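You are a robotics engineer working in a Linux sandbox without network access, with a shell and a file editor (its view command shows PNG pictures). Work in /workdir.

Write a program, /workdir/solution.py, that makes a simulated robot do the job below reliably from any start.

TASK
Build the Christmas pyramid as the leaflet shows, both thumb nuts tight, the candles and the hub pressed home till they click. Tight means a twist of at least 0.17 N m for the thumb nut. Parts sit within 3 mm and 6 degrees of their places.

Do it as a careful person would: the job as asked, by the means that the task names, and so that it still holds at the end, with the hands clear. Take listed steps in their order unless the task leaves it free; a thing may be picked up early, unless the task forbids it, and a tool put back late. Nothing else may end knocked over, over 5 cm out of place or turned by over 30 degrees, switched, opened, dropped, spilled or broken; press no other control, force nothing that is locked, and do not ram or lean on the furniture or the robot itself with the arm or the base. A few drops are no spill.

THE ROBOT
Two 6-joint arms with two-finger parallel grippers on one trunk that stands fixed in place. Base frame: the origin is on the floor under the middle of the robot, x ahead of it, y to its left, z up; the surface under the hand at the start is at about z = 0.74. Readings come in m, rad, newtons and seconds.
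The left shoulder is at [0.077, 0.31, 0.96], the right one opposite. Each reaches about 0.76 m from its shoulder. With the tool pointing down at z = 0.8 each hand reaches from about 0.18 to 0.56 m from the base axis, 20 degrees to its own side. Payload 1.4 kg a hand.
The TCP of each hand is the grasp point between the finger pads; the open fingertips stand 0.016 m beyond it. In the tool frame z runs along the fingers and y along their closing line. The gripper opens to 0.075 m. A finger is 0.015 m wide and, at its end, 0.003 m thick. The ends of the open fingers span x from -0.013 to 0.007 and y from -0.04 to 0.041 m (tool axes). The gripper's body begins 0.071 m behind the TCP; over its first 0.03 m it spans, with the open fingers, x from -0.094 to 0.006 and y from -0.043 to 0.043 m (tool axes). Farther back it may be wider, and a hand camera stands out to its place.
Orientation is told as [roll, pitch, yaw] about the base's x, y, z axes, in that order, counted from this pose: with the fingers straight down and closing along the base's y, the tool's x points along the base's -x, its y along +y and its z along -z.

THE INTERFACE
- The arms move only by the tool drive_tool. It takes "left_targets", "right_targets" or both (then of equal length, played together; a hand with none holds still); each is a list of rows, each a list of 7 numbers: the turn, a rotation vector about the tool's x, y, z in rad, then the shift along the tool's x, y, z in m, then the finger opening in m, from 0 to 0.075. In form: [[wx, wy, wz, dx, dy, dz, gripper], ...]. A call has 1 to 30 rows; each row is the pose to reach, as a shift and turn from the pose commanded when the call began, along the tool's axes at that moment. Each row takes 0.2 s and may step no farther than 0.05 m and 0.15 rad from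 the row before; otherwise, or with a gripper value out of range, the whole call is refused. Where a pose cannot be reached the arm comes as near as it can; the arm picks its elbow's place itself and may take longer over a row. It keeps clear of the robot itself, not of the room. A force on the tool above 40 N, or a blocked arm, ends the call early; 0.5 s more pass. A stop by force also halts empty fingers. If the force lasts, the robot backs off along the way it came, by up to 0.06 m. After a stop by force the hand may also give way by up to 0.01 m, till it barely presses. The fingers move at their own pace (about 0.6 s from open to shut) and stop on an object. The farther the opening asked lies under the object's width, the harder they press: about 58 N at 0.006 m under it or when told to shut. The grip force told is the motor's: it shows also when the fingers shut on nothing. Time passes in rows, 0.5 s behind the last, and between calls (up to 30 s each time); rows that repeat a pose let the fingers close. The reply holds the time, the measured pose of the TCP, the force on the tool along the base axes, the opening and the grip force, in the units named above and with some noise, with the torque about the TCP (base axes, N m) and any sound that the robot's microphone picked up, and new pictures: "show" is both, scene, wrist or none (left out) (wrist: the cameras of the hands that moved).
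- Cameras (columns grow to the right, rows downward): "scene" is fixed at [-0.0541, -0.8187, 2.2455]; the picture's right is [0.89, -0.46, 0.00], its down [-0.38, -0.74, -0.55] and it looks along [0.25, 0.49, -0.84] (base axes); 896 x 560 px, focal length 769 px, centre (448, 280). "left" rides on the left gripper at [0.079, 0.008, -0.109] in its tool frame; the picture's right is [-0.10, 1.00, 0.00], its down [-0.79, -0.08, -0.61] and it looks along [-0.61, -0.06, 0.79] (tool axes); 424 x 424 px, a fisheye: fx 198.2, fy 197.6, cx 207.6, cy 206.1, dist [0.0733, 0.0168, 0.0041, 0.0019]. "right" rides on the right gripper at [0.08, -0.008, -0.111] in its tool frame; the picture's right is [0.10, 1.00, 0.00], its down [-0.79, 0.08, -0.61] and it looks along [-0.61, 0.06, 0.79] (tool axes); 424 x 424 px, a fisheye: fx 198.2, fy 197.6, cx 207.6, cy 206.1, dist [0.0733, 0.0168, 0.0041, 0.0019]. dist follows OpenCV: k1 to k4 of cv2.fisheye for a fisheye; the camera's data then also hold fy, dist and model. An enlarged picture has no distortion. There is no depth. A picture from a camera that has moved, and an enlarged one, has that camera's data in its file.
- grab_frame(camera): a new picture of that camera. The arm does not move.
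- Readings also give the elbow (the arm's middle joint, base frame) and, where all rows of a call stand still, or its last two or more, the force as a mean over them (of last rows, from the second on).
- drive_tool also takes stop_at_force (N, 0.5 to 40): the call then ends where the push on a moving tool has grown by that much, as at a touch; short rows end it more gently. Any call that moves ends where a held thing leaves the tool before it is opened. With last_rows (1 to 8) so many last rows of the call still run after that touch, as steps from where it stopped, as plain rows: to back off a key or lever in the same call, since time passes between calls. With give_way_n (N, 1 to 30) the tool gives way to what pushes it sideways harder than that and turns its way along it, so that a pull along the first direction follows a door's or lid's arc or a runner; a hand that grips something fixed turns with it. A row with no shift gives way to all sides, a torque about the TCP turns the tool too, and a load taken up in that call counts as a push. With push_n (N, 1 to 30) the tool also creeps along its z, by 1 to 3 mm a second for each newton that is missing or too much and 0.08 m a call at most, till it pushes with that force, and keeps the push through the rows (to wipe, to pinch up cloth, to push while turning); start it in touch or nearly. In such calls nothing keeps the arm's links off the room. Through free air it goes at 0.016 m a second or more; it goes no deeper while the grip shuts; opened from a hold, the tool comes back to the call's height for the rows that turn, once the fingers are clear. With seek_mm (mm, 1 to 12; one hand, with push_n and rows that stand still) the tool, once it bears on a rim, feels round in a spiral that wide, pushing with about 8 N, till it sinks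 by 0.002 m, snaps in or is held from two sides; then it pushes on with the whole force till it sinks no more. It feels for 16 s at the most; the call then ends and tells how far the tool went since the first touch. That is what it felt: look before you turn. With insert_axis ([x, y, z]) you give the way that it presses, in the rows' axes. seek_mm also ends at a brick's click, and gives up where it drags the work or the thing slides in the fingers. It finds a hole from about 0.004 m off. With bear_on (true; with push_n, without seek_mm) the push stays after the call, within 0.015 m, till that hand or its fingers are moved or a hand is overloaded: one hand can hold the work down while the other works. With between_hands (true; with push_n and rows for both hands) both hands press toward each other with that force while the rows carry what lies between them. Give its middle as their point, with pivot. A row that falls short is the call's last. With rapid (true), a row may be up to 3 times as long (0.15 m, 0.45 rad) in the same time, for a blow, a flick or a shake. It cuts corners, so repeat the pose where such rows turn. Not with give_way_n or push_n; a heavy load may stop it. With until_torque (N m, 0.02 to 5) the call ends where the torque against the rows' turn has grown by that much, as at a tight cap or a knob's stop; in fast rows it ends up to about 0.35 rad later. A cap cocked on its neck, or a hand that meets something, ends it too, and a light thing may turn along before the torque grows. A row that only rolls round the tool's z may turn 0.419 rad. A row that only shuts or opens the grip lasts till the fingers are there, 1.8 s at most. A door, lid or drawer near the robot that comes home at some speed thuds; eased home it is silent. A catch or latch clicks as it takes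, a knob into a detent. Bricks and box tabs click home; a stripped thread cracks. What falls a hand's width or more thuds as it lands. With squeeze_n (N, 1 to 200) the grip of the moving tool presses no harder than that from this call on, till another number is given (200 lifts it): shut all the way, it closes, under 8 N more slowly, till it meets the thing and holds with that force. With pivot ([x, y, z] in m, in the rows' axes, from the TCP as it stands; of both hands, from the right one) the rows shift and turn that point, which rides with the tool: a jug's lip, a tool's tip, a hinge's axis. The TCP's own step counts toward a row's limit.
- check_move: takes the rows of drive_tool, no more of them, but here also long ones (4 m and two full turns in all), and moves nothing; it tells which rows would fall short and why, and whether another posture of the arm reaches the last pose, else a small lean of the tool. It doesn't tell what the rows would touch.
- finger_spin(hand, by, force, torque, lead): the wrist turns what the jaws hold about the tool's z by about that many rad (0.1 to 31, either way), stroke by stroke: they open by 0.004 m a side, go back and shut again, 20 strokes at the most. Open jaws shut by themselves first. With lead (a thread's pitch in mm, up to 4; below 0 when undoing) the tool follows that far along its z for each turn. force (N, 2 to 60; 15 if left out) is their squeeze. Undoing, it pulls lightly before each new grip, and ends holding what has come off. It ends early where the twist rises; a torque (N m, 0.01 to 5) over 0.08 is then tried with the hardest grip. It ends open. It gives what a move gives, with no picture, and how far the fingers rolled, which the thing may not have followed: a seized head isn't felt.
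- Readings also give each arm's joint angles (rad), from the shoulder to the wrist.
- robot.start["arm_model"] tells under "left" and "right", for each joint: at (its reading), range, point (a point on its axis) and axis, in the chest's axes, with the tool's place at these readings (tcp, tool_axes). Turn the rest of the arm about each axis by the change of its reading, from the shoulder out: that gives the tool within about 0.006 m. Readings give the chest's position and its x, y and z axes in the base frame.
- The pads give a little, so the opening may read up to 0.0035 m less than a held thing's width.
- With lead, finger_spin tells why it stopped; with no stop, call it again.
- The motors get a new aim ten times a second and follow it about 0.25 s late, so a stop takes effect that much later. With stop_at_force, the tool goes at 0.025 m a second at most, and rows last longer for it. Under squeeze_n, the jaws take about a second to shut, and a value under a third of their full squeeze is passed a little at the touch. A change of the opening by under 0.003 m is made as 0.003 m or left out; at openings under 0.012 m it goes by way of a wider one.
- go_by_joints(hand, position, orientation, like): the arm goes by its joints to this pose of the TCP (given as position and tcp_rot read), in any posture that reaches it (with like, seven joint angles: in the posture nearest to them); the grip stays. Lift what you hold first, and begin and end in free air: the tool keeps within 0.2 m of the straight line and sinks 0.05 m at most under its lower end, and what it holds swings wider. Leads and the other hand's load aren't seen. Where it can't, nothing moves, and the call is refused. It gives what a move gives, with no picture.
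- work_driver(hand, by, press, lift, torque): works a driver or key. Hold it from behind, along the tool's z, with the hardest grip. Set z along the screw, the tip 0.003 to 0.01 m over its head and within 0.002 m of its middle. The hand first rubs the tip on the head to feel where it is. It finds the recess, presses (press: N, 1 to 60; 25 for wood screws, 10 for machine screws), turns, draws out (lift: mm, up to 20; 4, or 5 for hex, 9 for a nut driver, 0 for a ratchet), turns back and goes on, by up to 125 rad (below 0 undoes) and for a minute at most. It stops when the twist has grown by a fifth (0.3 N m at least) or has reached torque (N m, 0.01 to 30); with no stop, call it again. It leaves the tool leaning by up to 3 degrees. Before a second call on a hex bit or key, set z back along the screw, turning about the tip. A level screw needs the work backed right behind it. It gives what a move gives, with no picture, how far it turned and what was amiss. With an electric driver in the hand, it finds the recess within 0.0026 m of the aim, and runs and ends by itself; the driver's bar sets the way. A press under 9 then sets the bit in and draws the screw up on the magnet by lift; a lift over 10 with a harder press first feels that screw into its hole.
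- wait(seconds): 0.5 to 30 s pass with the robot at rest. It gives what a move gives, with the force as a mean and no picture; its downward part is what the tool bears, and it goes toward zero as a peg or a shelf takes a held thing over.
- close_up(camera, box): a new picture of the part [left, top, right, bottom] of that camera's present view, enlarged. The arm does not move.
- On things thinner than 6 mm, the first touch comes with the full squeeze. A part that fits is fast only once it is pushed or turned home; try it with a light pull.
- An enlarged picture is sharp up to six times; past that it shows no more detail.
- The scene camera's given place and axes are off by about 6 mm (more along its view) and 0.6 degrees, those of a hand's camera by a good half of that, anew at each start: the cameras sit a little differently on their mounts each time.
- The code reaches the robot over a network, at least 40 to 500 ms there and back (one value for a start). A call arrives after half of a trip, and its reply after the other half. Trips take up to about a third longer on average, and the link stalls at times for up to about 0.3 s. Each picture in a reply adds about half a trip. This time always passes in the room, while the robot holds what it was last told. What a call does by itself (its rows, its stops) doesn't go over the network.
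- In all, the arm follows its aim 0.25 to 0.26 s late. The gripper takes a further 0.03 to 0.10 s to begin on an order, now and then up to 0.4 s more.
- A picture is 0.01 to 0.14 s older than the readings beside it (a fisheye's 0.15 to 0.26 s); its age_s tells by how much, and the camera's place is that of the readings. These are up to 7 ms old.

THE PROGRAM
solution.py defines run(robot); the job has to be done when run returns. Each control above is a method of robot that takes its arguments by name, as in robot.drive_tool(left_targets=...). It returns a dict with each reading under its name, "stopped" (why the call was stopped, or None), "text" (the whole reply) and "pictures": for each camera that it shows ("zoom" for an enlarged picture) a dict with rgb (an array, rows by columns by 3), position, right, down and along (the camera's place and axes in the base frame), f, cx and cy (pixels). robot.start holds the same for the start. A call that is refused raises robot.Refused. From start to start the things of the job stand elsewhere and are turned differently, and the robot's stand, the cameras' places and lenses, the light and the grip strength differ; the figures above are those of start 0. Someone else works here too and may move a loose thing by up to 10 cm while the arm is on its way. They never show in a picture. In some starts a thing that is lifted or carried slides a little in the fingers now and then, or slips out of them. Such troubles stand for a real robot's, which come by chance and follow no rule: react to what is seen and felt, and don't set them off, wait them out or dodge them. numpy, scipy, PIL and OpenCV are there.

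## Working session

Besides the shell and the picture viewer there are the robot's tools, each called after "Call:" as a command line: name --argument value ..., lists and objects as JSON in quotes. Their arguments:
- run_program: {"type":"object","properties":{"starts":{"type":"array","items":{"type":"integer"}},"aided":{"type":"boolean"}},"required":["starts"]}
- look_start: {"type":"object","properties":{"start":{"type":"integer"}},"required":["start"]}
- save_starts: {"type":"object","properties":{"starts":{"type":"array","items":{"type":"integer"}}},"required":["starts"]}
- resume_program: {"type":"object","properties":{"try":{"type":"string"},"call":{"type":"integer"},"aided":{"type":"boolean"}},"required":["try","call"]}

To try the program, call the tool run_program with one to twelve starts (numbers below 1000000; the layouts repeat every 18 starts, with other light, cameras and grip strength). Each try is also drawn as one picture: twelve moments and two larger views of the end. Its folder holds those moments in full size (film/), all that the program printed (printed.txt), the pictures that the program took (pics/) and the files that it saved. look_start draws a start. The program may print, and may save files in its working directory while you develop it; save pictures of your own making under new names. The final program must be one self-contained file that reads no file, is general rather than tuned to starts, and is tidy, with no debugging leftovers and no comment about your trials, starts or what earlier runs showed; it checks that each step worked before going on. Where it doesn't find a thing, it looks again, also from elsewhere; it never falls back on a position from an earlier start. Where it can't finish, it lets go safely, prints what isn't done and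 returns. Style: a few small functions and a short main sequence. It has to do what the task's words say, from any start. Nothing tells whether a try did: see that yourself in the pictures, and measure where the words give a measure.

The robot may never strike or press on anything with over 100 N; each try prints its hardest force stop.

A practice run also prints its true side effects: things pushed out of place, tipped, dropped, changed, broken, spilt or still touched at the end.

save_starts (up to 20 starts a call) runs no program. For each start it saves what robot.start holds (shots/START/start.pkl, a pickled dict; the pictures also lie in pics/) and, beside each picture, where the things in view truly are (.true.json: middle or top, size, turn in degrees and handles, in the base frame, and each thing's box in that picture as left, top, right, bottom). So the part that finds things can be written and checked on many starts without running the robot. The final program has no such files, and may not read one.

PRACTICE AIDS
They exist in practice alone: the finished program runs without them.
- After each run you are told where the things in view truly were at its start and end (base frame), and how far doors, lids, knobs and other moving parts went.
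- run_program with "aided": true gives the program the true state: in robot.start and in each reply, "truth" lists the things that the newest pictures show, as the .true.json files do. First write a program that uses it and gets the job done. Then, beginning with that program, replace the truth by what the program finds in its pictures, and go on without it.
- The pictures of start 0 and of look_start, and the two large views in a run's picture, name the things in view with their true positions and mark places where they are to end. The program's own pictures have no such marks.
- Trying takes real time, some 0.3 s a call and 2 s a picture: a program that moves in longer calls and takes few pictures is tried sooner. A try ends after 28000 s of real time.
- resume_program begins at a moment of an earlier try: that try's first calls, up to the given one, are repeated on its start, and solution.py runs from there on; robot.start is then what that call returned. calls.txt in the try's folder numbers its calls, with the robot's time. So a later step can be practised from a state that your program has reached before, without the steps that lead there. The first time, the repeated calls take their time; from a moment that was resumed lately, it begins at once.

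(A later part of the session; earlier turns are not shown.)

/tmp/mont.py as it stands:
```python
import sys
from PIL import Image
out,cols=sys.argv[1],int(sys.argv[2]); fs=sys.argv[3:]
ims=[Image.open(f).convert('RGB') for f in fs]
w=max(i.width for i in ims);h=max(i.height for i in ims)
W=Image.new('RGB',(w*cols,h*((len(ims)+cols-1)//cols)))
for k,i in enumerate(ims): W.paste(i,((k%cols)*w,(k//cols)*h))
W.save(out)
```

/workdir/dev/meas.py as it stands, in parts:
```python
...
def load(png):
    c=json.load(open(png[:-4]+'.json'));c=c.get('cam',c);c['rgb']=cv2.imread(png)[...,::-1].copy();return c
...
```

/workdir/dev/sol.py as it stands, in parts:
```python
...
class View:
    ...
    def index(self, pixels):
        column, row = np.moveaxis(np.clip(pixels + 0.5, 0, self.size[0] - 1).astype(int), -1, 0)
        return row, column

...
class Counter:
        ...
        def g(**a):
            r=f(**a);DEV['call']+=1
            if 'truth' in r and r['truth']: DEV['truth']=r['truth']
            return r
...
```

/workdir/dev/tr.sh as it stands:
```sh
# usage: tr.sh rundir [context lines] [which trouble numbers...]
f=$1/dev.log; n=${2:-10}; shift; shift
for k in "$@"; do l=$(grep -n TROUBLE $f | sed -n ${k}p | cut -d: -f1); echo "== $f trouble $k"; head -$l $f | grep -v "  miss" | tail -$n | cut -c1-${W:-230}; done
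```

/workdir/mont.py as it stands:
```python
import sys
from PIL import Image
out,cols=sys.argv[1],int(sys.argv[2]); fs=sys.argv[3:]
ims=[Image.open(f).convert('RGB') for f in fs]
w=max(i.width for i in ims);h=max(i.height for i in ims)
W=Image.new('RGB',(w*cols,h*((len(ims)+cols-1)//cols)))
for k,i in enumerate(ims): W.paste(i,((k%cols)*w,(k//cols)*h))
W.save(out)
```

```bash
cd /workdir/runs; python3 /workdir/mont.py /tmp/m.png 3 033_start44/v052.jpg 033_start44/v053.jpg 033_start45/v048.jpg 033_start45/v049.jpg 033_start45/v050.jpg 033_start52/v053.jpg 033_start52/v054.jpg 033_start52/v055.jpg; python3 - <<'E'
import pickle
s=pickle.load(open('/workdir/shots/3/start.pkl','rb'))
print([j['range'] for j in s['arm_model']['left']['joints']] if 'joints' in s['arm_model']['left'] else s['arm_model']['left'])
for k in range(18):
    s=pickle.load(open(f'/workdir/shots/{k}/start.pkl','rb'));print(s['chest position'],end=' ')
E
```

```text
{'at': [0.53774, 0.26773, 0.0, 1.59453, 1.28317, 1.56172, 0.53198], 'range': [[-2.58309, 3.01942], [-1.53589, 2.05949], [0.0, 0.0], [0.03491, 3.05433], [-1.53589, 1.53589], [0.03491, 3.10669], [-2.05949, 2.05949]], 'point': [[0.06, 0.3, -0.0409], [0.0772, 0.2897, 0.0], [0.0772, 0.2897, 0.0], [0.1371, 0.254, 0.2546], [0.3535, 0.1249, 0.2417], [0.3872, 0.1049, 0.1675], [0.353, 0.1249, 0.1324]], 'axis': [[0.0, 0.0, -1.0], [0.5123, 0.8588, 0.0], [0.0, 0.0, 0.0], [0.5123, 0.8588, 0.0], [0.5123, 0.8588, 0.0], [0.8588, -0.5123, -0.0038], [0.0079, 0.0059, 1.0]], 'slides': [False, False, False, False, False, False, False], 'tcp': [0.3079, 0.1244, 0.0017], 'tool_axes': [[-1.0, 0.0058, 0.0079], [0.0058, 1.0, -0.0059], [-0.0079, -0.0059, -1.0]]}
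[-0.0, 0.0, 0.9602] [0.0003, 0.0001, 0.96] [-0.0, 0.0001, 0.9601] [0.0001, -0.0001, 0.9599] [-0.0, 0.0001, 0.96] [-0.0001, -0.0001, 0.9601] [0.0, -0.0001, 0.9601] [-0.0001, 0.0001, 0.96] [-0.0, -0.0003, 0.9601] [-0.0, -0.0, 0.9599] [-0.0001, -0.0, 0.9601] [-0.0001, -0.0, 0.9599] [0.0001, -0.0001, 0.9601] [-0.0, -0.0001, 0.96] [0.0001, -0.0001, 0.9598] [0.0001, -0.0001, 0.96] [-0.0001, -0.0, 0.9601] [-0.0, -0.0, 0.9599] 
```

View /tmp/m.png

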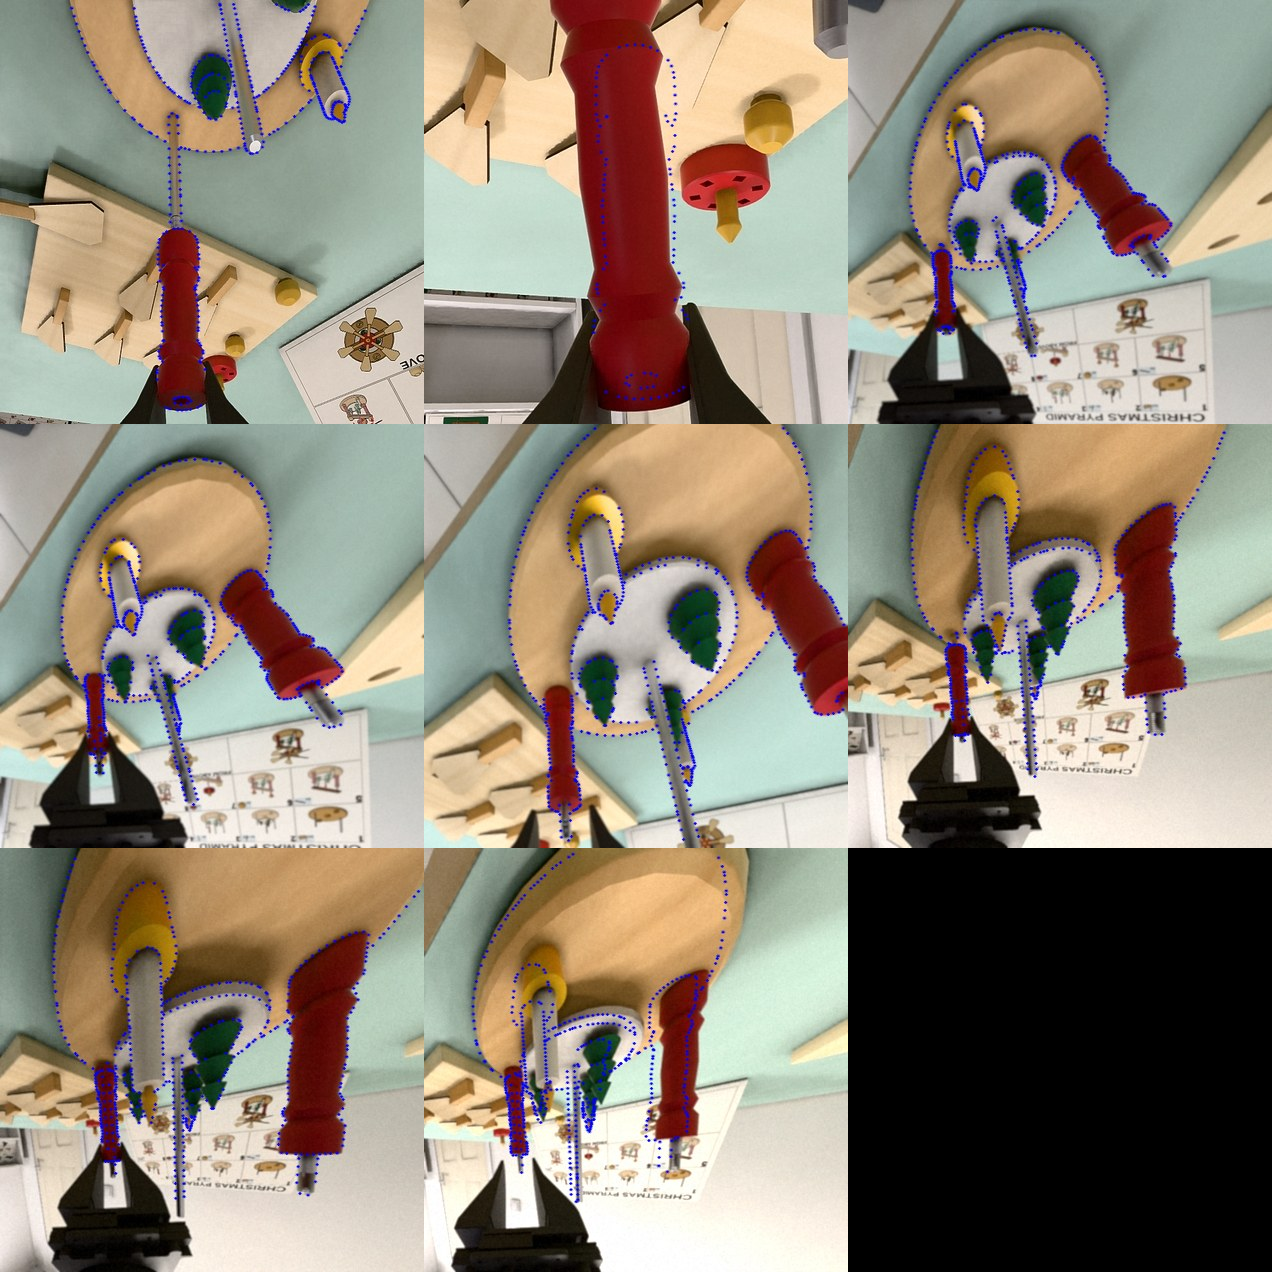

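```bash
cd /workdir/runs; export W=215; bash ../dev/tr.sh 033_start42 110 7 | grep -v "drive r [0-9]*  at" | cut -c1-215;
```

```text
== 033_start42/dev.log trouble 7
1643 PECK vane 0 [ 0.39  0.19 -6.65]
1644 see v150 base 0.63/87 s1.5 d0.5/0.2 | turn 0.75/63 s1.1 d0.2/0.1 | hub 0.85/73 s3.2 d0.9/0.3 | colu 0.84/53 s1.2 d0.2/0.1 | colu 0.78/68 s0.7 d0.1/0.1 | bar 0.76/50 s2.4 d0.2/0.3 | nut 0.74/123 s2.6 d0.3/0.2 | 
1644 lowered (-0.4 0.0 0.6 mm | -0.2 0.4 -0.0 deg)
1648 see v151 base 0.66/88 s1.8 d0.7/0.3 | turn 0.73/63 s1.7 d0.6/0.1 | hub 0.81/123 s2.2 d0.7/0.1 | colu 0.81/68 s0.8 d0.1/0.3 | colu 0.79/70 s1.5 d0.2/0.2 | bar 0.81/53 s3.5 d0.3/0.4 | nut 0.77/124 s0.9 d0.1/0.3 |
1648 LEFT vane (0.3 0.2 0.8 mm | -0.3 3.7 0.2 deg) True False
1648 SAVED call 1001 vane
1648 rotor 77.0889850507185
1648 SWING 59.99999999999999 0.7653875851764687
1648 travel right 0 [4. 4.]
1650 see v152 base 0.67/81 s2.1 d1.3/0.3 | turn 0.76/92 s1.9 d0.5/0.1 | hub 0.83/126 s3.5 d0.8/0.4 | colu 0.83/49 s0.7 d0.1/0.0 | colu 0.80/66 s1.2 d0.2/0.2 | bar 0.79/50 s4.1 d0.4/0.5 | nut 0.77/117 s1.0 d0.1/0.1 |
1652 see v153 base 0.67/71 s1.7 d0.8/0.2 | turn 0.74/108 s1.9 d0.3/0.1 | hub 0.83/92 s1.6 d0.3/0.1 | colu 0.82/37 s0.8 d0.1/0.2 | colu 0.80/75 s0.9 d0.1/0.2 | bar 0.78/48 s2.6 d0.2/0.3 | nut 0.77/118 s0.9 d0.1/0.2 |
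1654 grasp error (0.3 0.3 -0.3 mm | 0.0 -0.0 -0.2 deg)
1664 see v154 base 0.71/85 s1.9 d1.9/0.3 | turn 0.84/87 s2.6 d0.8/4.5 | hub 0.81/115 s1.2 d0.5/0.1 | colu 0.83/62 s1.3 d0.2/0.2 | bar 0.76/41 s3.8 d0.6/0.4 | nut 0.75/67 s1.4 d0.2/0.4 | vane 0.85/131 s3.5 d0.9/0.3 |
1664 rotor 21.533553735903592
1664 travel right 1 [4. 4.]
1668 travel right 0 [4. 4.]
1674 ACCEPT True vane 0.82 [ 342.59 -178.38  763.63] [ 0.01 -0.    1.  ] 0.80/1 0.49/151 0.80/0 0.80/0
1674 see v155 
1674 see v156 
1674 plan vane right 0.84 (13.2 -0.0 18.1 mm | -173.9 0.0 46.6 deg) 
1674 travel right 1 [4. 4.]
1682 see v157 vane 0.86/146 s2.0 d1.6/0.5
1684 see v158 vane 0.82/148 s1.2 d0.6/0.1
1685 grasp error (0.7 1.6 -0.7 mm | -0.4 -0.1 0.2 deg)
1687   drive r 2 {'squeeze_n': 40} at [ 347.9 -142.7  776.1] aim-at [0.03 0.63 0.64] F [-0.1, 0.1, 0.4] w 8.2 39.2  stops so far: 1
1689 see v159 vane 0.87/131 s1.5 d1.0/0.8
1689 in hand (-1.0 0.2 1.0 mm | 0.5 -0.4 -0.2 deg)
1689 put cost 0.6259501026185048
1689 put vane [-0.81 -0.34 -0.49 -0.39  0.92  0.01  0.44  0.2  -0.87]
1689 travel right 3 [4. 4.]
1695 see v160 base 0.72/57 s2.8 d2.0/0.5 | turn 0.73/121 s1.3 d0.4/0.1 | hub 0.74/58 s4.9 d1.4/0.7 | colu 0.86/15 s1.0 d0.2/0.0 | colu 0.77/74 s2.1 d0.5/0.3 | bar 0.77/47 s2.8 d0.1/0.4 | nut 0.74/124 s2.0 d0.2/0.2 |
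1696 see v161 base 0.67/79 s1.6 d0.7/0.1 | turn 0.74/99 s1.3 d0.2/0.0 | hub 0.81/77 s2.4 d0.5/0.2 | colu 0.86/20 s1.0 d0.2/0.2 | colu 0.79/74 s1.4 d0.2/0.1 | bar 0.76/47 s2.1 d0.1/0.2 | nut 0.75/116 s0.9 d0.1/0.2 | 
1696 hover [-0.2   0.42  4.19]
1699 PECK vane 0 [ 1.74  2.42 -0.23]
1700 see v162 base 0.72/77 s1.3 d0.6/0.2 | turn 0.73/96 s1.5 d0.3/0.0 | hub 0.81/72 s2.6 d0.6/0.2 | colu 0.85/25 s1.6 d0.3/0.0 | colu 0.79/71 s0.9 d0.1/0.2 | bar 0.80/44 s1.9 d0.1/0.2 | nut 0.74/123 s1.0 d0.1/0.1 | 
1700 hover [-0.26 -0.83  5.2 ]
1703 PECK vane 1 [ 1.55  2.64 -0.46]
1705 see v163 base 0.64/81 s1.9 d1.1/0.3 | turn 0.68/88 s1.2 d0.2/0.1 | hub 0.80/69 s2.5 d0.6/0.2 | colu 0.86/26 s0.5 d0.1/0.2 | colu 0.77/72 s0.9 d0.1/0.2 | bar 0.78/48 s2.0 d0.2/0.2 | nut 0.73/114 s0.5 d0.0/0.1 | 
1705 hover [-2.3  -1.62  2.32]
1707 PECK vane 2 [ 1.48  2.67 -0.21]
1709 see v164 base 0.68/71 s1.9 d0.8/0.2 | turn 0.74/98 s2.2 d0.3/0.1 | hub 0.83/73 s1.4 d0.4/0.1 | colu 0.84/27 s1.3 d0.2/0.1 | colu 0.79/78 s1.2 d0.2/0.0 | bar 0.76/46 s1.5 d0.2/0.1 | nut 0.75/117 s1.1 d0.1/0.1 | 
1709 hover [-2.16 -1.07  4.5 ]
1711 PECK vane 3 [ 1.21  3.69 -0.04]
1713 see v165 base 0.68/77 s1.4 d0.7/0.2 | turn 0.72/94 s1.3 d0.2/0.0 | hub 0.83/70 s2.3 d0.7/0.2 | colu 0.83/28 s1.0 d0.1/0.2 | colu 0.77/73 s1.0 d0.1/0.2 | bar 0.79/47 s1.8 d0.1/0.1 | nut 0.74/124 s0.4 d0.0/0.1 | 
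1713 hover [-0.22 -0.32  4.49]
1715 PECK vane 4 [3.36 3.78 1.37]
1717 see v166 base 0.65/83 s3.0 d1.8/0.3 | turn 0.72/97 s1.4 d0.2/0.1 | hub 0.84/73 s3.3 d0.7/0.3 | colu 0.79/40 s1.0 d0.1/0.5 | colu 0.77/70 s0.7 d0.1/0.2 | bar 0.78/45 s1.9 d0.1/0.2 | nut 0.72/112 s0.6 d0.1/0.1 | 
1717 hover [ 0.32 -2.51  1.59]
1719 PECK vane 5 [3.24 0.67 0.34]
1721 see v167 base 0.69/77 s1.1 d0.5/0.1 | turn 0.72/97 s2.3 d0.3/0.1 | hub 0.82/72 s2.0 d0.5/0.2 | colu 0.77/37 s0.6 d0.1/0.1 | colu 0.78/68 s1.1 d0.1/0.2 | bar 0.78/46 s1.4 d0.1/0.1 | nut 0.72/116 s1.0 d0.1/0.1 | 
1721 hover [ 0.56 -2.32  3.93]
1724 PECK vane 6 [ 1.91  2.7  -0.27]
1725 see v168 base 0.62/90 s1.9 d1.0/0.1 | turn 0.71/100 s1.9 d0.3/0.1 | hub 0.80/67 s2.2 d0.5/0.2 | colu 0.84/30 s1.0 d0.2/0.0 | colu 0.78/74 s1.8 d0.3/0.0 | bar 0.76/46 s1.4 d0.1/0.1 | nut 0.74/114 s0.5 d0.0/0.1 |
1725 hover [-0.55  0.39  2.63]
1728 PECK vane 7 [0.8  3.71 0.23]
1729 see v169 base 0.63/84 s1.9 d1.1/0.2 | turn 0.71/98 s1.4 d0.2/0.0 | hub 0.82/71 s3.1 d0.7/0.3 | colu 0.85/28 s0.9 d0.1/0.2 | colu 0.77/72 s1.2 d0.1/0.1 | bar 0.78/49 s1.4 d0.1/0.1 | nut 0.74/117 s0.4 d0.0/0.1 | 
1729 hover [-2.18  0.68  1.4 ]
1732 PECK vane 8 [2.01 4.07 0.28]
1733 see v170 base 0.63/86 s1.5 d0.9/0.1 | turn 0.72/97 s2.2 d0.3/0.1 | hub 0.82/79 s2.6 d0.5/0.2 | colu 0.84/25 s0.7 d0.1/0.2 | colu 0.77/73 s1.3 d0.1/0.3 | bar 0.75/46 s1.6 d0.1/0.1 | nut 0.74/115 s0.8 d0.1/0.1 | 
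1733 hover [-2.55  0.89  3.31]
1736 PECK vane 9 [-0.9   4.68  0.06]
1737 see v171 base 0.70/76 s1.8 d1.1/0.1 | turn 0.74/101 s2.8 d0.3/0.1 | hub 0.81/71 s2.0 d0.6/0.2 | colu 0.83/30 s0.5 d0.1/0.2 | colu 0.80/73 s1.3 d0.2/0.1 | bar 0.79/43 s1.7 d0.1/0.1 | nut 0.73/119 s0.6 d0.1/0.1 |
1737 hover [-0.44 -0.83  3.71]
1740 PECK vane 10 [2.57 2.6  1.04]
1741 see v172 base 0.62/77 s1.5 d0.8/0.1 | turn 0.72/96 s3.0 d0.5/0.1 | hub 0.81/70 s3.4 d0.6/0.3 | colu 0.86/27 s0.6 d0.1/0.0 | colu 0.77/75 s1.6 d0.2/0.1 | bar 0.77/49 s2.0 d0.1/0.1 | nut 0.77/120 s0.4 d0.0/0.1 | 
1741 hover [-2.28 -0.9   2.68]
1744 PECK vane 11 [-0.53  3.34 -0.1 ]
1744 TROUBLE the vane does not go in
```

```bash
cd /workdir/runs; export W=215; bash ../dev/tr.sh 033_start49 110 5 | grep -v "drive r [0-9]*  at" | cut -c1-215;
```

```text
== 033_start49/dev.log trouble 5
1442 see v132 vane 0.82/122 s0.5 d0.4/0.1
1442 in hand (0.4 -0.1 0.1 mm | 0.1 0.1 0.0 deg)
1442 travel right 1 [4. 4.]
1450 put cost 0.5337219236064565
1450 put vane [-0.89  0.38 -0.25  0.39  0.92 -0.    0.23 -0.1  -0.97]
1450 travel left 2 [4. 4.]
1456   drive l 27  at [299.4 -46.1 942.3] aim-at [ 0.94 -1.07 -4.09] F [-1.3, 2.1, 0.4] w 8.2 38.7 
1456 see v133 base 0.65/74 s3.0 d2.7/0.2 | turn 0.78/23 s2.6 d0.3/0.3 | hub 0.87/123 s2.0 d0.8/0.4 | colu 0.76/75 s0.3 d0.1/0.2 | colu 0.78/47 s5.0 d0.5/0.5 | bar 0.82/47 s2.2 d0.5/0.3 | nut 0.78/130 s0.9 d0.1/0.1 |
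1458   drive l 4  at [300.1 -46.7 936.7] aim-at [ 1.18 -1.06  6.12] F [5.1, -9.9, 2.3] w 8.2 38.8 
1458 see v134 base 0.60/62 s1.3 d0.6/0.1 | turn 0.82/35 s1.7 d0.3/0.1 | hub 0.85/115 s2.1 d0.5/0.1 | colu 0.77/69 s1.5 d0.2/0.1 | colu 0.78/43 s3.2 d0.2/0.6 | bar 0.83/47 s2.4 d0.5/0.3 | nut 0.76/124 s0.5 d0.0/0.1 |
1458 hover [-0.21 -0.27  3.56]
1461   drive l 9  at [300.2 -46.4 924.7] aim-at [ 0.68 -0.23 -6.96] F [0.1, -0.2, 3.0] w 8.2 38.6 
1461 PECK vane 0 [ 0.08  0.16 -7.5 ]
1462   drive l 3  at [300.1 -46.9 921.4] aim-at [-0.21 -0.79 -9.37] F [-0.4, 1.7, 4.2] w 8.2 39.3 
1462 see v135 base 0.58/65 s0.8 d0.5/0.1 | turn 0.81/46 s1.9 d0.3/0.1 | hub 0.85/101 s1.7 d0.6/0.1 | colu 0.77/71 s1.0 d0.2/0.2 | colu 0.81/53 s2.0 d0.1/0.2 | bar 0.80/47 s2.0 d0.4/0.3 | nut 0.75/122 s1.1 d0.1/0.0 |
1462 lowered (-0.1 -0.1 0.7 mm | -0.0 0.1 -0.0 deg)
1464   drive l 2  at [300.  -46.7 921.8] aim-at [ 0.51 -0.59  0.3 ] F [-0.3, 0.5, -0.9] w 17.3 0.0 
1466   drive l 7  at [290.7 -42.3 955.4] aim-at [-0.21 -0.22  9.77] F [1.5, -2.0, -2.1] w 17.3 0.1 
1466 see v136 base 0.62/76 s2.0 d1.3/0.1 | turn 0.82/67 s1.9 d0.5/0.2 | hub 0.84/151 s1.3 d0.5/0.0 | colu 0.75/77 s0.6 d0.1/0.1 | colu 0.74/73 s2.0 d0.1/0.3 | bar 0.82/54 s2.0 d0.4/0.2 | nut 0.79/117 s0.6 d0.1/0.2 |
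1466 LEFT vane (0.2 -0.1 1.3 mm | -0.5 2.8 0.1 deg) True False
1466 SAVED call 856 vane
1466 rotor -0.7345140479304756
1466 travel left 0 [4. 4.]
1472   drive l 22  at [260.3 420.9 992.2] aim-at [-4.15 -3.33  0.81] F [3.9, 1.1, 0.9] w 17.3 0.1 
1472 travel right 0 [4. 4.]
1477 travel right 0 [4. 4.]
1484 ACCEPT True vane 0.85 [ 365.37 -275.2   762.88] [0.01 0.   1.  ] 0.83/1 0.67/174 0.82/1 0.83/1
1484 see v137 
1484 see v138 
1484 plan vane right 0.50 (5.3 0.0 19.1 mm | 0.0 165.0 0.0 deg) 
1484 travel right 0 [4. 4.]
1488 see v139 vane 0.79/120 s1.3 d0.9/0.2
1490 see v140 vane 0.78/119 s1.1 d0.4/0.1
1492 grasp error (0.1 1.0 0.0 mm | -0.1 0.0 0.0 deg)
1494   drive r 2 {'squeeze_n': 40} at [ 366.2 -232.1  773.8] aim-at [ 1.49 -0.5   0.45] F [0.3, -0.2, -0.1] w 8.2 37.0 
1496 see v141 vane 0.72/52 s1.0 d0.6/0.7
1496 in hand (-0.5 -0.0 -0.2 mm | -0.1 0.7 0.2 deg)
1496 put cost 1.0499934486856013
1496 put vane [-0.77 -0.58 -0.26 -0.6   0.8  -0.    0.21  0.16 -0.97]
1496 travel right 2 [4. 4.]
1503 see v142 base 0.70/51 s1.9 d1.7/0.3 | turn 0.77/85 s2.0 d0.8/0.2 | hub 0.79/208 s2.2 d0.6/0.4 | bar 0.87/27 s0.6 d0.1/0.1 | nut 0.89/85 s2.3 d0.6/0.0 | vane 0.85/123 s2.2 d0.5/0.1 | cand 0.78/21 s1.7 d0.2/0.1 |
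1505 see v143 base 0.72/50 s0.9 d0.5/0.1 | turn 0.77/85 s1.3 d0.5/0.1 | hub 0.80/176 s0.9 d0.2/0.1 | bar 0.86/34 s0.6 d0.1/0.1 | nut 0.92/15 s0.5 d0.1/0.1 | nut 0.90/66 s2.6 d0.6/0.1 | vane 0.86/123 s1.2 d0.2/0.1 | 
1505 hover [-0.37  0.74  5.75]
1508 PECK vane 0 [ 1.89  1.52 -0.19]
1510 see v144 base 0.72/54 s1.6 d1.1/0.1 | turn 0.78/87 s1.7 d0.5/0.1 | hub 0.79/183 s1.3 d0.3/0.1 | bar 0.89/36 s1.6 d0.1/0.1 | nut 0.90/21 s1.8 d0.2/0.1 | nut 0.89/66 s3.0 d0.6/0.0 | vane 0.85/127 s3.7 d0.3/0.3 | 
1510 hover [-0.42 -1.56  3.88]
1512 PECK vane 1 [ 2.35  1.68 -0.23]
1514 see v145 base 0.74/50 s0.6 d0.3/0.0 | turn 0.79/88 s0.8 d0.3/0.0 | hub 0.80/183 s1.5 d0.4/0.1 | bar 0.89/36 s1.7 d0.1/0.1 | nut 0.93/20 s2.0 d0.2/0.1 | nut 0.90/66 s2.0 d0.4/0.0 | vane 0.88/127 s1.4 d0.1/0.1 | 
1514 hover [-1.29 -0.83  4.75]
1517 PECK vane 2 [1.85 3.08 1.26]
1518 see v146 base 0.75/52 s0.9 d0.6/0.2 | turn 0.78/85 s1.3 d0.5/0.1 | hub 0.78/181 s0.8 d0.2/0.1 | bar 0.89/40 s1.5 d0.2/0.1 | nut 0.92/42 s1.6 d0.2/0.1 | nut 0.91/55 s2.9 d0.6/0.0 | vane 0.88/124 s1.0 d0.2/0.1 | 
1518 hover [-1.66 -0.96  3.09]
1521 PECK vane 3 [2.93 1.47 0.87]
1522 see v147 base 0.71/54 s1.4 d0.7/0.2 | turn 0.78/85 s1.4 d0.5/0.1 | hub 0.78/177 s0.7 d0.1/0.1 | bar 0.87/35 s1.2 d0.2/0.0 | nut 0.91/42 s1.6 d0.2/0.1 | nut 0.92/56 s2.8 d0.5/0.0 | vane 0.86/129 s1.0 d0.1/0.1 | 
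1522 hover [-1.49 -1.09  3.29]
1525 PECK vane 4 [1.85 3.33 0.23]
1526 see v148 base 0.72/47 s1.0 d0.5/0.1 | turn 0.77/83 s1.1 d0.4/0.1 | hub 0.78/177 s0.8 d0.2/0.0 | bar 0.87/33 s1.5 d0.2/0.0 | nut 0.92/31 s1.7 d0.2/0.1 | nut 0.92/57 s2.1 d0.4/0.1 | vane 0.85/128 s0.7 d0.1/0.0 | 
1526 hover [-1.05 -0.6   4.  ]
1529 PECK vane 5 [2.1  2.62 0.46]
1531 see v149 base 0.77/53 s0.6 d0.3/0.1 | turn 0.77/81 s0.9 d0.3/0.0 | hub 0.79/183 s0.2 d0.0/0.0 | bar 0.88/36 s1.1 d0.1/0.0 | nut 0.92/42 s1.5 d0.2/0.1 | nut 0.91/54 s2.1 d0.4/0.1 | vane 0.89/123 s1.3 d0.1/0.1 | 
1531 hover [-0.69 -1.1   3.94]
1533 PECK vane 6 [2.47 1.24 0.82]
1535 see v150 base 0.72/58 s1.1 d0.7/0.1 | turn 0.77/82 s1.1 d0.3/0.1 | hub 0.78/178 s0.8 d0.2/0.1 | bar 0.90/36 s1.4 d0.2/0.1 | nut 0.92/42 s1.3 d0.1/0.0 | nut 0.92/55 s1.9 d0.3/0.1 | vane 0.87/121 s1.5 d0.1/0.1 | 
1535 hover [-1.11 -1.21  3.79]
1538 PECK vane 7 [1.67 1.69 0.55]
1539 see v151 base 0.71/55 s0.4 d0.1/0.0 | turn 0.78/86 s1.0 d0.3/0.0 | hub 0.78/179 s0.6 d0.1/0.1 | bar 0.90/35 s1.1 d0.1/0.0 | nut 0.91/24 s1.4 d0.2/0.1 | nut 0.91/55 s2.0 d0.4/0.1 | vane 0.85/131 s1.5 d0.1/0.1 | 
1539 hover [ 0.81 -0.93  3.13]
1542 PECK vane 8 [4.02 1.58 0.85]
1543 see v152 base 0.75/56 s0.8 d0.4/0.1 | turn 0.78/84 s1.0 d0.3/0.1 | hub 0.80/180 s0.5 d0.1/0.1 | bar 0.89/35 s0.8 d0.1/0.0 | nut 0.89/29 s1.4 d0.2/0.0 | nut 0.92/56 s1.8 d0.3/0.1 | vane 0.88/122 s2.6 d0.2/0.1 | 
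1543 hover [-0.05 -1.24  3.22]
1546 PECK vane 9 [2.6  3.54 0.63]
1547 see v153 base 0.74/56 s0.8 d0.4/0.1 | turn 0.78/85 s0.8 d0.3/0.1 | hub 0.79/167 s0.7 d0.1/0.1 | bar 0.89/38 s0.7 d0.1/0.0 | nut 0.92/42 s0.8 d0.1/0.0 | nut 0.91/57 s1.5 d0.3/0.0 | vane 0.89/121 s2.0 d0.2/0.1 | 
1547 hover [-2.42 -0.37  3.82]
1550 PECK vane 10 [0.05 1.79 0.51]
1551 see v154 base 0.70/55 s0.8 d0.5/0.1 | turn 0.78/80 s0.8 d0.2/0.0 | hub 0.78/177 s0.7 d0.1/0.1 | bar 0.87/37 s1.5 d0.1/0.1 | nut 0.89/50 s1.4 d0.1/0.1 | nut 0.92/53 s0.9 d0.2/0.0 | vane 0.86/120 s1.9 d0.2/0.1 | 
1551 hover [-1.77 -1.98  2.58]
1554 PECK vane 11 [3.27 2.17 0.87]
1554 TROUBLE the vane does not go in
```

```bash
cd /workdir/runs; awk '$1>=1503 && $1<=1525' 033_start49/dev.log | cut -c1-170;  python3 /workdir/mont.py /tmp/m.png 2 033_start49/v143.jpg 033_start49/v144.jpg 033_start42/v161.jpg 033_start42/v162.jpg
```

```text
1503   drive r 31  at [344.6 -36.8 942.1] aim-at [-1.96  1.92 -6.34] F [-0.2, -1.1, 1.6] w 8.2 37.3 
1503      miss [-1.  4. -2.  4.  2. -2.] [ 1.  1.  1. -1. -1. -1.] [-0.3   0.91  0.73]
1503 see v142 base 0.70/51 s1.9 d1.7/0.3 | turn 0.77/85 s2.0 d0.8/0.2 | hub 0.79/208 s2.2 d0.6/0.4 | bar 0.87/27 s0.6 d0.1/0.1 | nut 0.89/85 s2.3 d0.6/0.0 | vane 0.85/123
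1505   drive r 4  at [346.5 -39.3 934.8] aim-at [ 1.54 -0.74  2.57] F [3.4, 3.5, 0.7] w 8.2 37.9 
1505      miss [ 0. -2.  8. -9. -3. -3.] [-0.5 -1.   1.  -1.   1.  -1. ] [-0.2   0.23  1.19]
1505 see v143 base 0.72/50 s0.9 d0.5/0.1 | turn 0.77/85 s1.3 d0.5/0.1 | hub 0.80/176 s0.9 d0.2/0.1 | bar 0.86/34 s0.6 d0.1/0.1 | nut 0.92/15 s0.5 d0.1/0.1 | nut 0.90/66 s
1505 hover [-0.37  0.74  5.75]
1508   drive r 10  at [348.9 -39.1 928.7] aim-at [ -0.23  -3.37 -14.24] F [-2.0, -1.1, 7.4] w 8.2 37.7 
1508      miss [ -0.  12.  16. -12.   0.   2.] [-1.   1.   1.  -1.   0.2 -1. ] [1.65 1.39 7.75]
1508 PECK vane 0 [ 1.89  1.52 -0.19]
1510   drive r 4  at [346.8 -41.5 932.6] aim-at [ 1.25 -0.55 -1.1 ] F [-0.5, -0.3, -0.9] w 8.2 37.4 
1510      miss [ 2. -2.  0. -2.  0.  0.] [-0.9  1.  -1.   1.   0.4  0.5] [-0.14 -0.68 -0.48]
1510 see v144 base 0.72/54 s1.6 d1.1/0.1 | turn 0.78/87 s1.7 d0.5/0.1 | hub 0.79/183 s1.3 d0.3/0.1 | bar 0.89/36 s1.6 d0.1/0.1 | nut 0.90/21 s1.8 d0.2/0.1 | nut 0.89/66 s
1510 hover [-0.42 -1.56  3.88]
1512   drive r 9  at [348.2 -36.9 929. ] aim-at [ -2.63  -1.13 -14.02] F [3.0, 2.0, 8.1] w 8.2 37.5 
1512      miss [ -0.   8.  21. -16.   3.  -3.] [ 1.  1.  1. -1.  1.  1.] [2.2  1.46 7.67]
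1512 PECK vane 1 [ 2.35  1.68 -0.23]
1514   drive r 4  at [345.8 -38.6 932.7] aim-at [-0.54  1.5   3.39] F [-0.6, -2.2, -2.8] w 8.2 37.1 
1514      miss [-0. -1. -5.  4. -2.  1.] [ 1.   0.2 -1.   1.   1.  -1. ] [-0.11 -0.5  -1.47]
1514 see v145 base 0.74/50 s0.6 d0.3/0.0 | turn 0.79/88 s0.8 d0.3/0.0 | hub 0.80/183 s1.5 d0.4/0.1 | bar 0.89/36 s1.7 d0.1/0.1 | nut 0.93/20 s2.0 d0.2/0.1 | nut 0.90/66 s
1514 hover [-1.29 -0.83  4.75]
1517   drive r 10  at [347.6 -35.6 929. ] aim-at [ -2.64  -1.33 -14.84] F [2.4, 1.6, 8.7] w 8.2 37.9 
1517      miss [ -2.   7.  26. -22.  -2.  -5.] [ 1.  1.  1. -1.  1.  1.] [1.55 2.57 8.84]
1517 PECK vane 2 [1.85 3.08 1.26]
1518   drive r 4  at [346.1 -40.6 931.4] aim-at [ 2.24 -0.49  8.89] F [1.1, 1.7, -1.2] w 8.2 37.5 
1518      miss [-0. -0. -5.  3. -2. -4.] [-1. -1. -1.  1. -0. -1.] [-1.07  0.11 -1.5 ]
1518 see v146 base 0.75/52 s0.9 d0.6/0.2 | turn 0.78/85 s1.3 d0.5/0.1 | hub 0.78/181 s0.8 d0.2/0.1 | bar 0.89/40 s1.5 d0.2/0.1 | nut 0.92/42 s1.6 d0.2/0.1 | nut 0.91/55 s
1518 hover [-1.66 -0.96  3.09]
1521   drive r 9  at [350.2 -38.1 928.8] aim-at [ -2.13  -2.82 -14.72] F [1.6, 1.7, 8.8] w 8.2 37.6 
1521      miss [  2.   6.  27. -20.   4.   3.] [-1.  1.  1. -1. -1. -1.] [2.84 2.02 8.84]
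1521 PECK vane 3 [2.93 1.47 0.87]
1522   drive r 4  at [345.3 -39.1 931.8] aim-at [-0.14  2.66  8.85] F [1.9, 1.0, -1.7] w 8.2 38.0 
1522      miss [ 0.  1. -6.  3. -2. -1.] [ 1. -1. -1.  1.  1.  1.] [-0.38 -1.17 -1.43]
1522 see v147 base 0.71/54 s1.4 d0.7/0.2 | turn 0.78/85 s1.4 d0.5/0.1 | hub 0.78/177 s0.7 d0.1/0.1 | bar 0.87/35 s1.2 d0.2/0.0 | nut 0.91/42 s1.6 d0.2/0.1 | nut 0.92/56 s
1522 hover [-1.49 -1.09  3.29]
1525   drive r 9  at [348.5 -34.7 928.8] aim-at [ -3.44  -2.08 -14.5 ] F [2.0, 1.1, 8.6] w 8.2 37.4 
1525      miss [ -2.   8.  21. -12.  -1.  -3.] [ 1.   1.   1.  -1.   1.   0.1] [2.26 2.88 8.17]
1525 PECK vane 4 [1.85 3.33 0.23]
```

View /tmp/m.png

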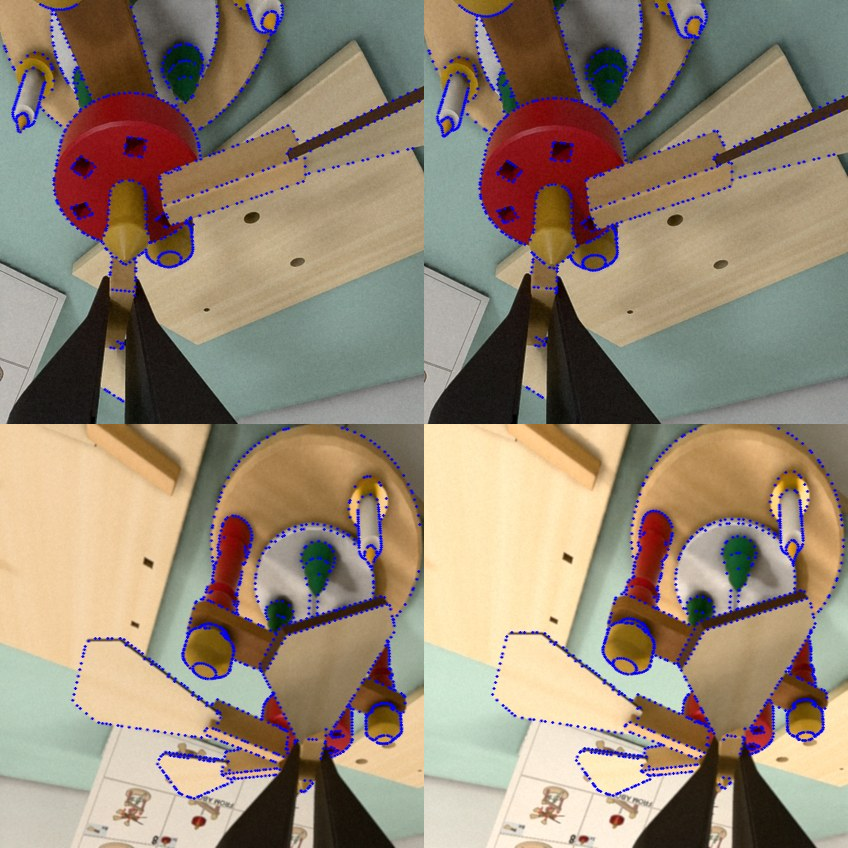

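```bash
cd /workdir/runs; cat > /tmp/pk.py <<'E'
import re,glob,sys,numpy as np
np.set_printoptions(precision=1,suppress=True)
def vec(s): return np.array([float(x) for x in re.findall(r'-?\d+\.?\d*',s)])
kind=sys.argv[2]
for f in sorted(glob.glob(sys.argv[1]+'/dev.log')):
    cur=None
    for l in open(f):
        w=l.split()
        if 'plan '+kind in l: g=l[l.index('('):].strip()
        if 'HAND OVER' in l: g='HO'+l[l.index('('):].strip()
        if len(w)>2 and w[1]=='put' and w[2]==kind: ax=vec(l[l.index('['):]).reshape(3,3);cur=[];arm=None
        if cur is not None:
            if w[1]=='travel' and not arm: arm=w[2]
            if w[1]=='hover': h=vec(l[l.index('['):])
            if w[1]=='PECK': cur.append((h,vec(l[l.index('['):])))
            if w[1] in('lowered','TROUBLE'):
                x=np.r_[ax[0,:2]]/np.linalg.norm(ax[0,:2]);R=np.array([x,[-x[1],x[0]]])
                if cur: print(f[9:11],w[0],arm[0],'n',len(cur),'hover',R@cur[-1][0][:2],'end',R@cur[-1][1][:2],'%.1f'%cur[-1][1][2],'tilt %.0f'%np.degrees(np.arccos(-ax[2,2])),g[:52],l[l.index('('):].strip()[:18] if w[1]=='lowered' else 'FAIL')
                cur=None
E
python3 /tmp/pk.py '033_start*' vane
```

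```text
36 1161 r n 1 hover [0.6 0.4] end [-0.4  0.1] -7.2 tilt 14 (10.7 -0.0 19.1 mm | -178.5 0.0 23.5 deg) (-1.2 0.5 0.7 mm |
36 1218 r n 1 hover [-0.3  0.1] end [ 0.9 -0.5] -6.2 tilt 14 (10.7 0.0 19.1 mm | -0.0 -165.0 -0.0 deg) (-0.7 -0.0 0.4 mm 
36 1265 r n 1 hover [0.6 0. ] end [-0.1 -0.7] -8.2 tilt 14 (10.7 -0.0 19.1 mm | -178.5 0.0 23.5 deg) (-0.1 -0.3 0.7 mm 
36 1349 r n 1 hover [ 0.3 -0.9] end [-0.4  1.2] -8.9 tilt 14 (10.7 -0.0 19.1 mm | -178.5 0.0 23.5 deg) (-0.8 0.2 0.5 mm |
36 1414 r n 1 hover [ 0.7 -1.1] end [-0.3 -0.5] -6.9 tilt 14 (10.7 -0.0 19.1 mm | -178.5 0.0 23.5 deg) (-0.1 -0.2 0.6 mm 
36 1501 r n 2 hover [1.7 0.8] end [ 0.1 -0.1] -7.0 tilt 14 (11.2 -0.0 23.1 mm | -178.5 0.0 23.5 deg) (-0.7 -0.3 0.5 mm 
37 1135 r n 1 hover [-0.   0.1] end [0.5 0.4] -8.2 tilt 14 (10.7 0.0 19.1 mm | -0.0 -165.0 -0.0 deg) (-0.9 0.0 0.5 mm |
37 1194 r n 1 hover [0.2 0.2] end [-0.6 -0.6] -8.8 tilt 14 (11.2 0.0 23.1 mm | -0.0 -165.0 -0.0 deg) (-0.7 1.0 0.3 mm |
37 1250 r n 1 hover [-0.8 -0.2] end [-0.2 -0.7] -7.5 tilt 16 (10.7 -0.0 19.1 mm | -178.5 0.0 23.5 deg) (-0.5 0.3 0.2 mm |
37 1332 r n 1 hover [-0.1 -0.6] end [-0.5 -0.1] -7.6 tilt 14 (10.7 -0.0 19.1 mm | -178.5 0.0 23.5 deg) (-0.6 -0.1 0.4 mm 
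37 1394 r n 1 hover [ 0.5 -0.4] end [ 0.1 -0.2] -6.3 tilt 14 (10.7 -0.0 19.1 mm | -178.5 0.0 23.5 deg) (-0.4 0.1 0.5 mm |
37 1641 l n 1 hover [ 0.2 -0.8] end [ 0.1 -0.3] -8.3 tilt 14 (11.2 -0.0 23.1 mm | -178.5 0.0 23.5 deg) (-0.2 -0.2 1.2 mm 
38 1289 l n 1 hover [-0.1  0.7] end [ 0.  -0.1] -7.3 tilt 0 HO(8.0 0.0 19.5 mm | 0.0 180.0 0.0 deg) (-1.0 0.2 0.3 mm |
38 1360 r n 1 hover [-1.5  0.3] end [-0.1  0.2] -6.2 tilt 16 (10.7 -0.0 19.1 mm | -178.5 0.0 23.5 deg) (0.1 0.4 0.8 mm | 
38 1403 r n 1 hover [ 0.4 -0.3] end [ 0.5 -0.1] -8.4 tilt 14 (10.7 -0.0 19.1 mm | -178.5 0.0 23.5 deg) (0.3 0.2 0.9 mm | 
38 1482 r n 1 hover [0.6 0.7] end [-0.7  0.6] -7.8 tilt 14 (10.7 -0.0 19.1 mm | -178.5 0.0 23.5 deg) (-0.3 -0.2 0.3 mm 
38 1544 r n 1 hover [-1.2 -0.1] end [-0.8  0.6] -9.2 tilt 14 (10.7 -0.0 19.1 mm | -178.5 0.0 23.5 deg) (-0.8 -0.4 0.3 mm 
38 1620 r n 1 hover [0.4 0.3] end [-0.4  0.7] -7.1 tilt 14 (11.2 -0.0 23.1 mm | -178.5 0.0 23.5 deg) (-0.1 -0.2 0.6 mm 
39 1093 r n 1 hover [-0.2 -1. ] end [ 0.  -0.2] -7.5 tilt 31 (13.2 -0.0 18.1 mm | -173.9 0.0 46.6 deg) (-0.4 0.5 0.7 mm |
39 1151 r n 1 hover [ 0.5 -0.7] end [ 0.  -0.3] -7.6 tilt 14 (10.7 -0.0 19.1 mm | -178.5 0.0 23.5 deg) (0.0 -0.3 0.4 mm |
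39 1212 r n 1 hover [0.5 0.2] end [-0.  -0.1] -8.4 tilt 14 (11.2 -0.0 23.1 mm | -178.5 0.0 23.5 deg) (-0.4 -0.3 0.2 mm 
39 1272 r n 1 hover [ 1.1 -0.8] end [-1.  -0.2] -8.0 tilt 14 (10.7 -0.0 19.1 mm | -178.5 0.0 23.5 deg) (-0.6 -0.4 0.4 mm 
39 1350 r n 1 hover [-0.5 -1.2] end [-0.4 -0.1] -8.3 tilt 14 (11.2 -0.0 23.1 mm | -178.5 0.0 23.5 deg) (-0.6 0.0 0.5 mm |
39 1410 r n 1 hover [ 1.2 -0.4] end [ 0.4 -0.1] -9.3 tilt 14 (11.2 -0.0 23.1 mm | -178.5 0.0 23.5 deg) (0.3 -0.2 0.6 mm |
42 1591 r n 1 hover [-0.9 -0.1] end [-0.3 -0.9] -7.2 tilt 31 (14.8 -0.0 24.7 mm | -173.9 0.0 46.6 deg) (-0.0 -0.1 1.0 mm 
42 1644 r n 1 hover [-0.4 -0.2] end [-0.4  0. ] -6.7 tilt 30 (14.2 -0.0 21.8 mm | -173.9 0.0 46.6 deg) (-0.4 0.0 0.6 mm |
42 1744 r n 12 hover [ 2.5 -0.1] end [-0.8 -3.3] -0.1 tilt 30 (13.2 -0.0 18.1 mm | -173.9 0.0 46.6 deg) FAIL
42 2023 r n 2 hover [1.5 0.9] end [ 0.1 -1. ] -6.7 tilt 31 (13.2 -0.0 18.1 mm | -173.9 0.0 46.6 deg) (0.1 -0.2 1.2 mm |
42 2184 r n 1 hover [-0.2 -0.2] end [0.3 0.2] -7.9 tilt 14 (10.7 -0.0 19.1 mm | -178.5 0.0 23.5 deg) (-0.4 -0.2 0.6 mm 
43 1451 r n 1 hover [0.1 0.8] end [0.3 0.3] -8.1 tilt 45 (16.8 -0.0 19.8 mm | -166.3 0.0 68.9 deg) (-1.5 -0.4 1.1 mm 
43 1510 r n 1 hover [ 0.3 -1.1] end [-0.3 -0.8] -8.2 tilt 14 (11.2 -0.0 23.1 mm | -178.5 0.0 23.5 deg) (-0.3 0.0 0.8 mm |
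43 1571 r n 1 hover [ 0.  -0.6] end [-0.5 -0.1] -6.9 tilt 30 (14.2 -0.0 21.8 mm | -173.9 0.0 46.6 deg) (-0.9 0.0 0.8 mm |
43 1712 l n 1 hover [1.4 1.4] end [0.3 0.5] -8.9 tilt 30 (1.3 0.0 24.7 mm | 0.0 150.0 0.0 deg) (0.2 0.0 0.2 mm | 
43 1762 r n 1 hover [-0.2  1.3] end [0.5 0.3] -7.6 tilt 14 (10.7 -0.0 19.1 mm | -178.5 0.0 23.5 deg) (0.1 0.5 0.7 mm | 
44 1356 r n 1 hover [-0.4 -0.8] end [ 0.4 -0.5] -7.0 tilt 14 (10.7 0.0 19.1 mm | -0.0 -165.0 -0.0 deg) (-0.5 -0.2 -0.3 mm
44 1399 r n 1 hover [-0.2 -0.1] end [0.2 0.4] -8.2 tilt 14 (10.7 -0.0 19.1 mm | -178.5 0.0 23.5 deg) (-0.3 -0.1 -0.2 mm
44 1456 r n 1 hover [0.5 0.3] end [0.7 0.3] -9.0 tilt 0 (8.0 0.0 19.5 mm | 0.0 180.0 0.0 deg) (-0.6 -0.2 0.4 mm 
44 1508 r n 2 hover [ 2.3 -0.9] end [ 0.2 -0.5] -8.2 tilt 14 (10.7 -0.0 19.1 mm | -178.5 0.0 23.5 deg) (-0.6 -0.1 0.3 mm 
44 1602 r n 1 hover [0.9 1.9] end [0.3 0.8] -9.0 tilt 0 (8.0 0.0 19.5 mm | 0.0 180.0 0.0 deg) (-0.4 -0.2 0.3 mm 
45 1261 l n 2 hover [2.7 1.3] end [-0.2 -0.9] -7.0 tilt 14 HO(10.7 -0.0 19.1 mm | -178.5 0.0 23.5 deg) (-0.1 -0.6 0.9 mm 
45 1307 r n 1 hover [-0.2  0.1] end [-0.5 -0.6] -6.3 tilt 45 (15.4 -0.0 16.4 mm | -166.3 0.0 68.9 deg) (-0.4 -0.3 0.6 mm 
45 1428 l n 9 hover [ 1.3 -0.1] end [ 2.6 -0. ] -8.2 tilt 14 (5.3 0.0 19.1 mm | 0.0 165.0 0.0 deg) (-2.7 0.4 2.5 mm |
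45 1484 r n 1 hover [0.1 0.2] end [-0.2  0.5] -9.3 tilt 44 (16.8 -0.0 19.8 mm | -166.3 0.0 68.9 deg) (-0.7 -0.3 0.5 mm 
45 1567 r n 1 hover [ 1.7 -0.1] end [-1.1  0.9] -9.9 tilt 14 (11.2 -0.0 23.1 mm | -178.5 0.0 23.5 deg) (-0.2 0.1 0.6 mm |
45 1621 r n 1 hover [ 0.5 -0.5] end [-1.1  0.8] -8.3 tilt 14 (11.2 -0.0 23.1 mm | -178.5 0.0 23.5 deg) (-0.3 0.3 0.4 mm |
49 1462 l n 1 hover [0.1 0.3] end [-0.  -0.2] -7.5 tilt 14 HO(10.7 -0.0 19.1 mm | -178.5 0.0 23.5 deg) (-0.1 -0.1 0.7 mm 
49 1554 r n 12 hover [2.6 0.5] end [-3.9  0.2] 0.9 tilt 14 (5.3 0.0 19.1 mm | 0.0 165.0 0.0 deg) FAIL
49 1776 r n 1 hover [-0.5 -0.4] end [ 0.  -0.2] -7.0 tilt 0 (8.0 0.0 19.5 mm | 0.0 180.0 0.0 deg) (0.2 -0.1 -0.5 mm 
49 1816 r n 1 hover [ 0.5 -1.3] end [0.1 0.4] -6.5 tilt 14 (5.3 0.0 19.1 mm | 0.0 165.0 0.0 deg) (0.0 -0.3 -0.1 mm 
49 1877 r n 1 hover [-1.1 -0.2] end [ 0.5 -0.1] -7.8 tilt 14 (5.3 0.0 19.1 mm | 0.0 165.0 0.0 deg) (0.7 -0.1 -1.0 mm 
49 1918 r n 1 hover [ 0.1 -0.8] end [-0.7  0.3] -7.8 tilt 14 (11.2 -0.0 23.1 mm | -178.5 0.0 23.5 deg) (-0.5 -0.1 0.6 mm 
49 2884 r n 1 hover [ 0.3 -0.6] end [-0.2 -0.2] -7.4 tilt 30 HO(13.2 -0.0 18.1 mm | -173.9 0.0 46.6 deg) (-1.5 0.0 0.7 mm |
50 1322 r n 2 hover [ 0.3 -0.5] end [0.8 0.4] -6.9 tilt 16 (10.7 0.0 19.1 mm | -0.0 -165.0 -0.0 deg) (-1.0 -0.4 0.3 mm 
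50 1364 r n 1 hover [0.5 1.4] end [-0.3 -1.2] -8.4 tilt 16 (11.2 -0.0 23.1 mm | -178.5 0.0 23.5 deg) (-0.5 -0.6 0.4 mm 
50 1423 r n 1 hover [ 1.1 -0.4] end [ 0.5 -0.2] -5.7 tilt 16 (10.7 -0.0 19.1 mm | -178.5 0.0 23.5 deg) (-0.0 -0.2 0.7 mm 
50 1481 r n 1 hover [ 0.5 -1. ] end [-0.1  0.2] -8.1 tilt 14 (11.2 -0.0 23.1 mm | -178.5 0.0 23.5 deg) (-0.5 0.0 0.7 mm |
50 1557 r n 1 hover [ 0.  -1.2] end [ 0.2 -0.5] -8.9 tilt 14 (11.2 -0.0 23.1 mm | -178.5 0.0 23.5 deg) (-0.2 0.4 1.0 mm |
50 1618 r n 1 hover [-0.  -0.2] end [-0.1 -0.1] -8.9 tilt 14 (11.2 -0.0 23.1 mm | -178.5 0.0 23.5 deg) (-0.4 -0.4 0.5 mm 
```

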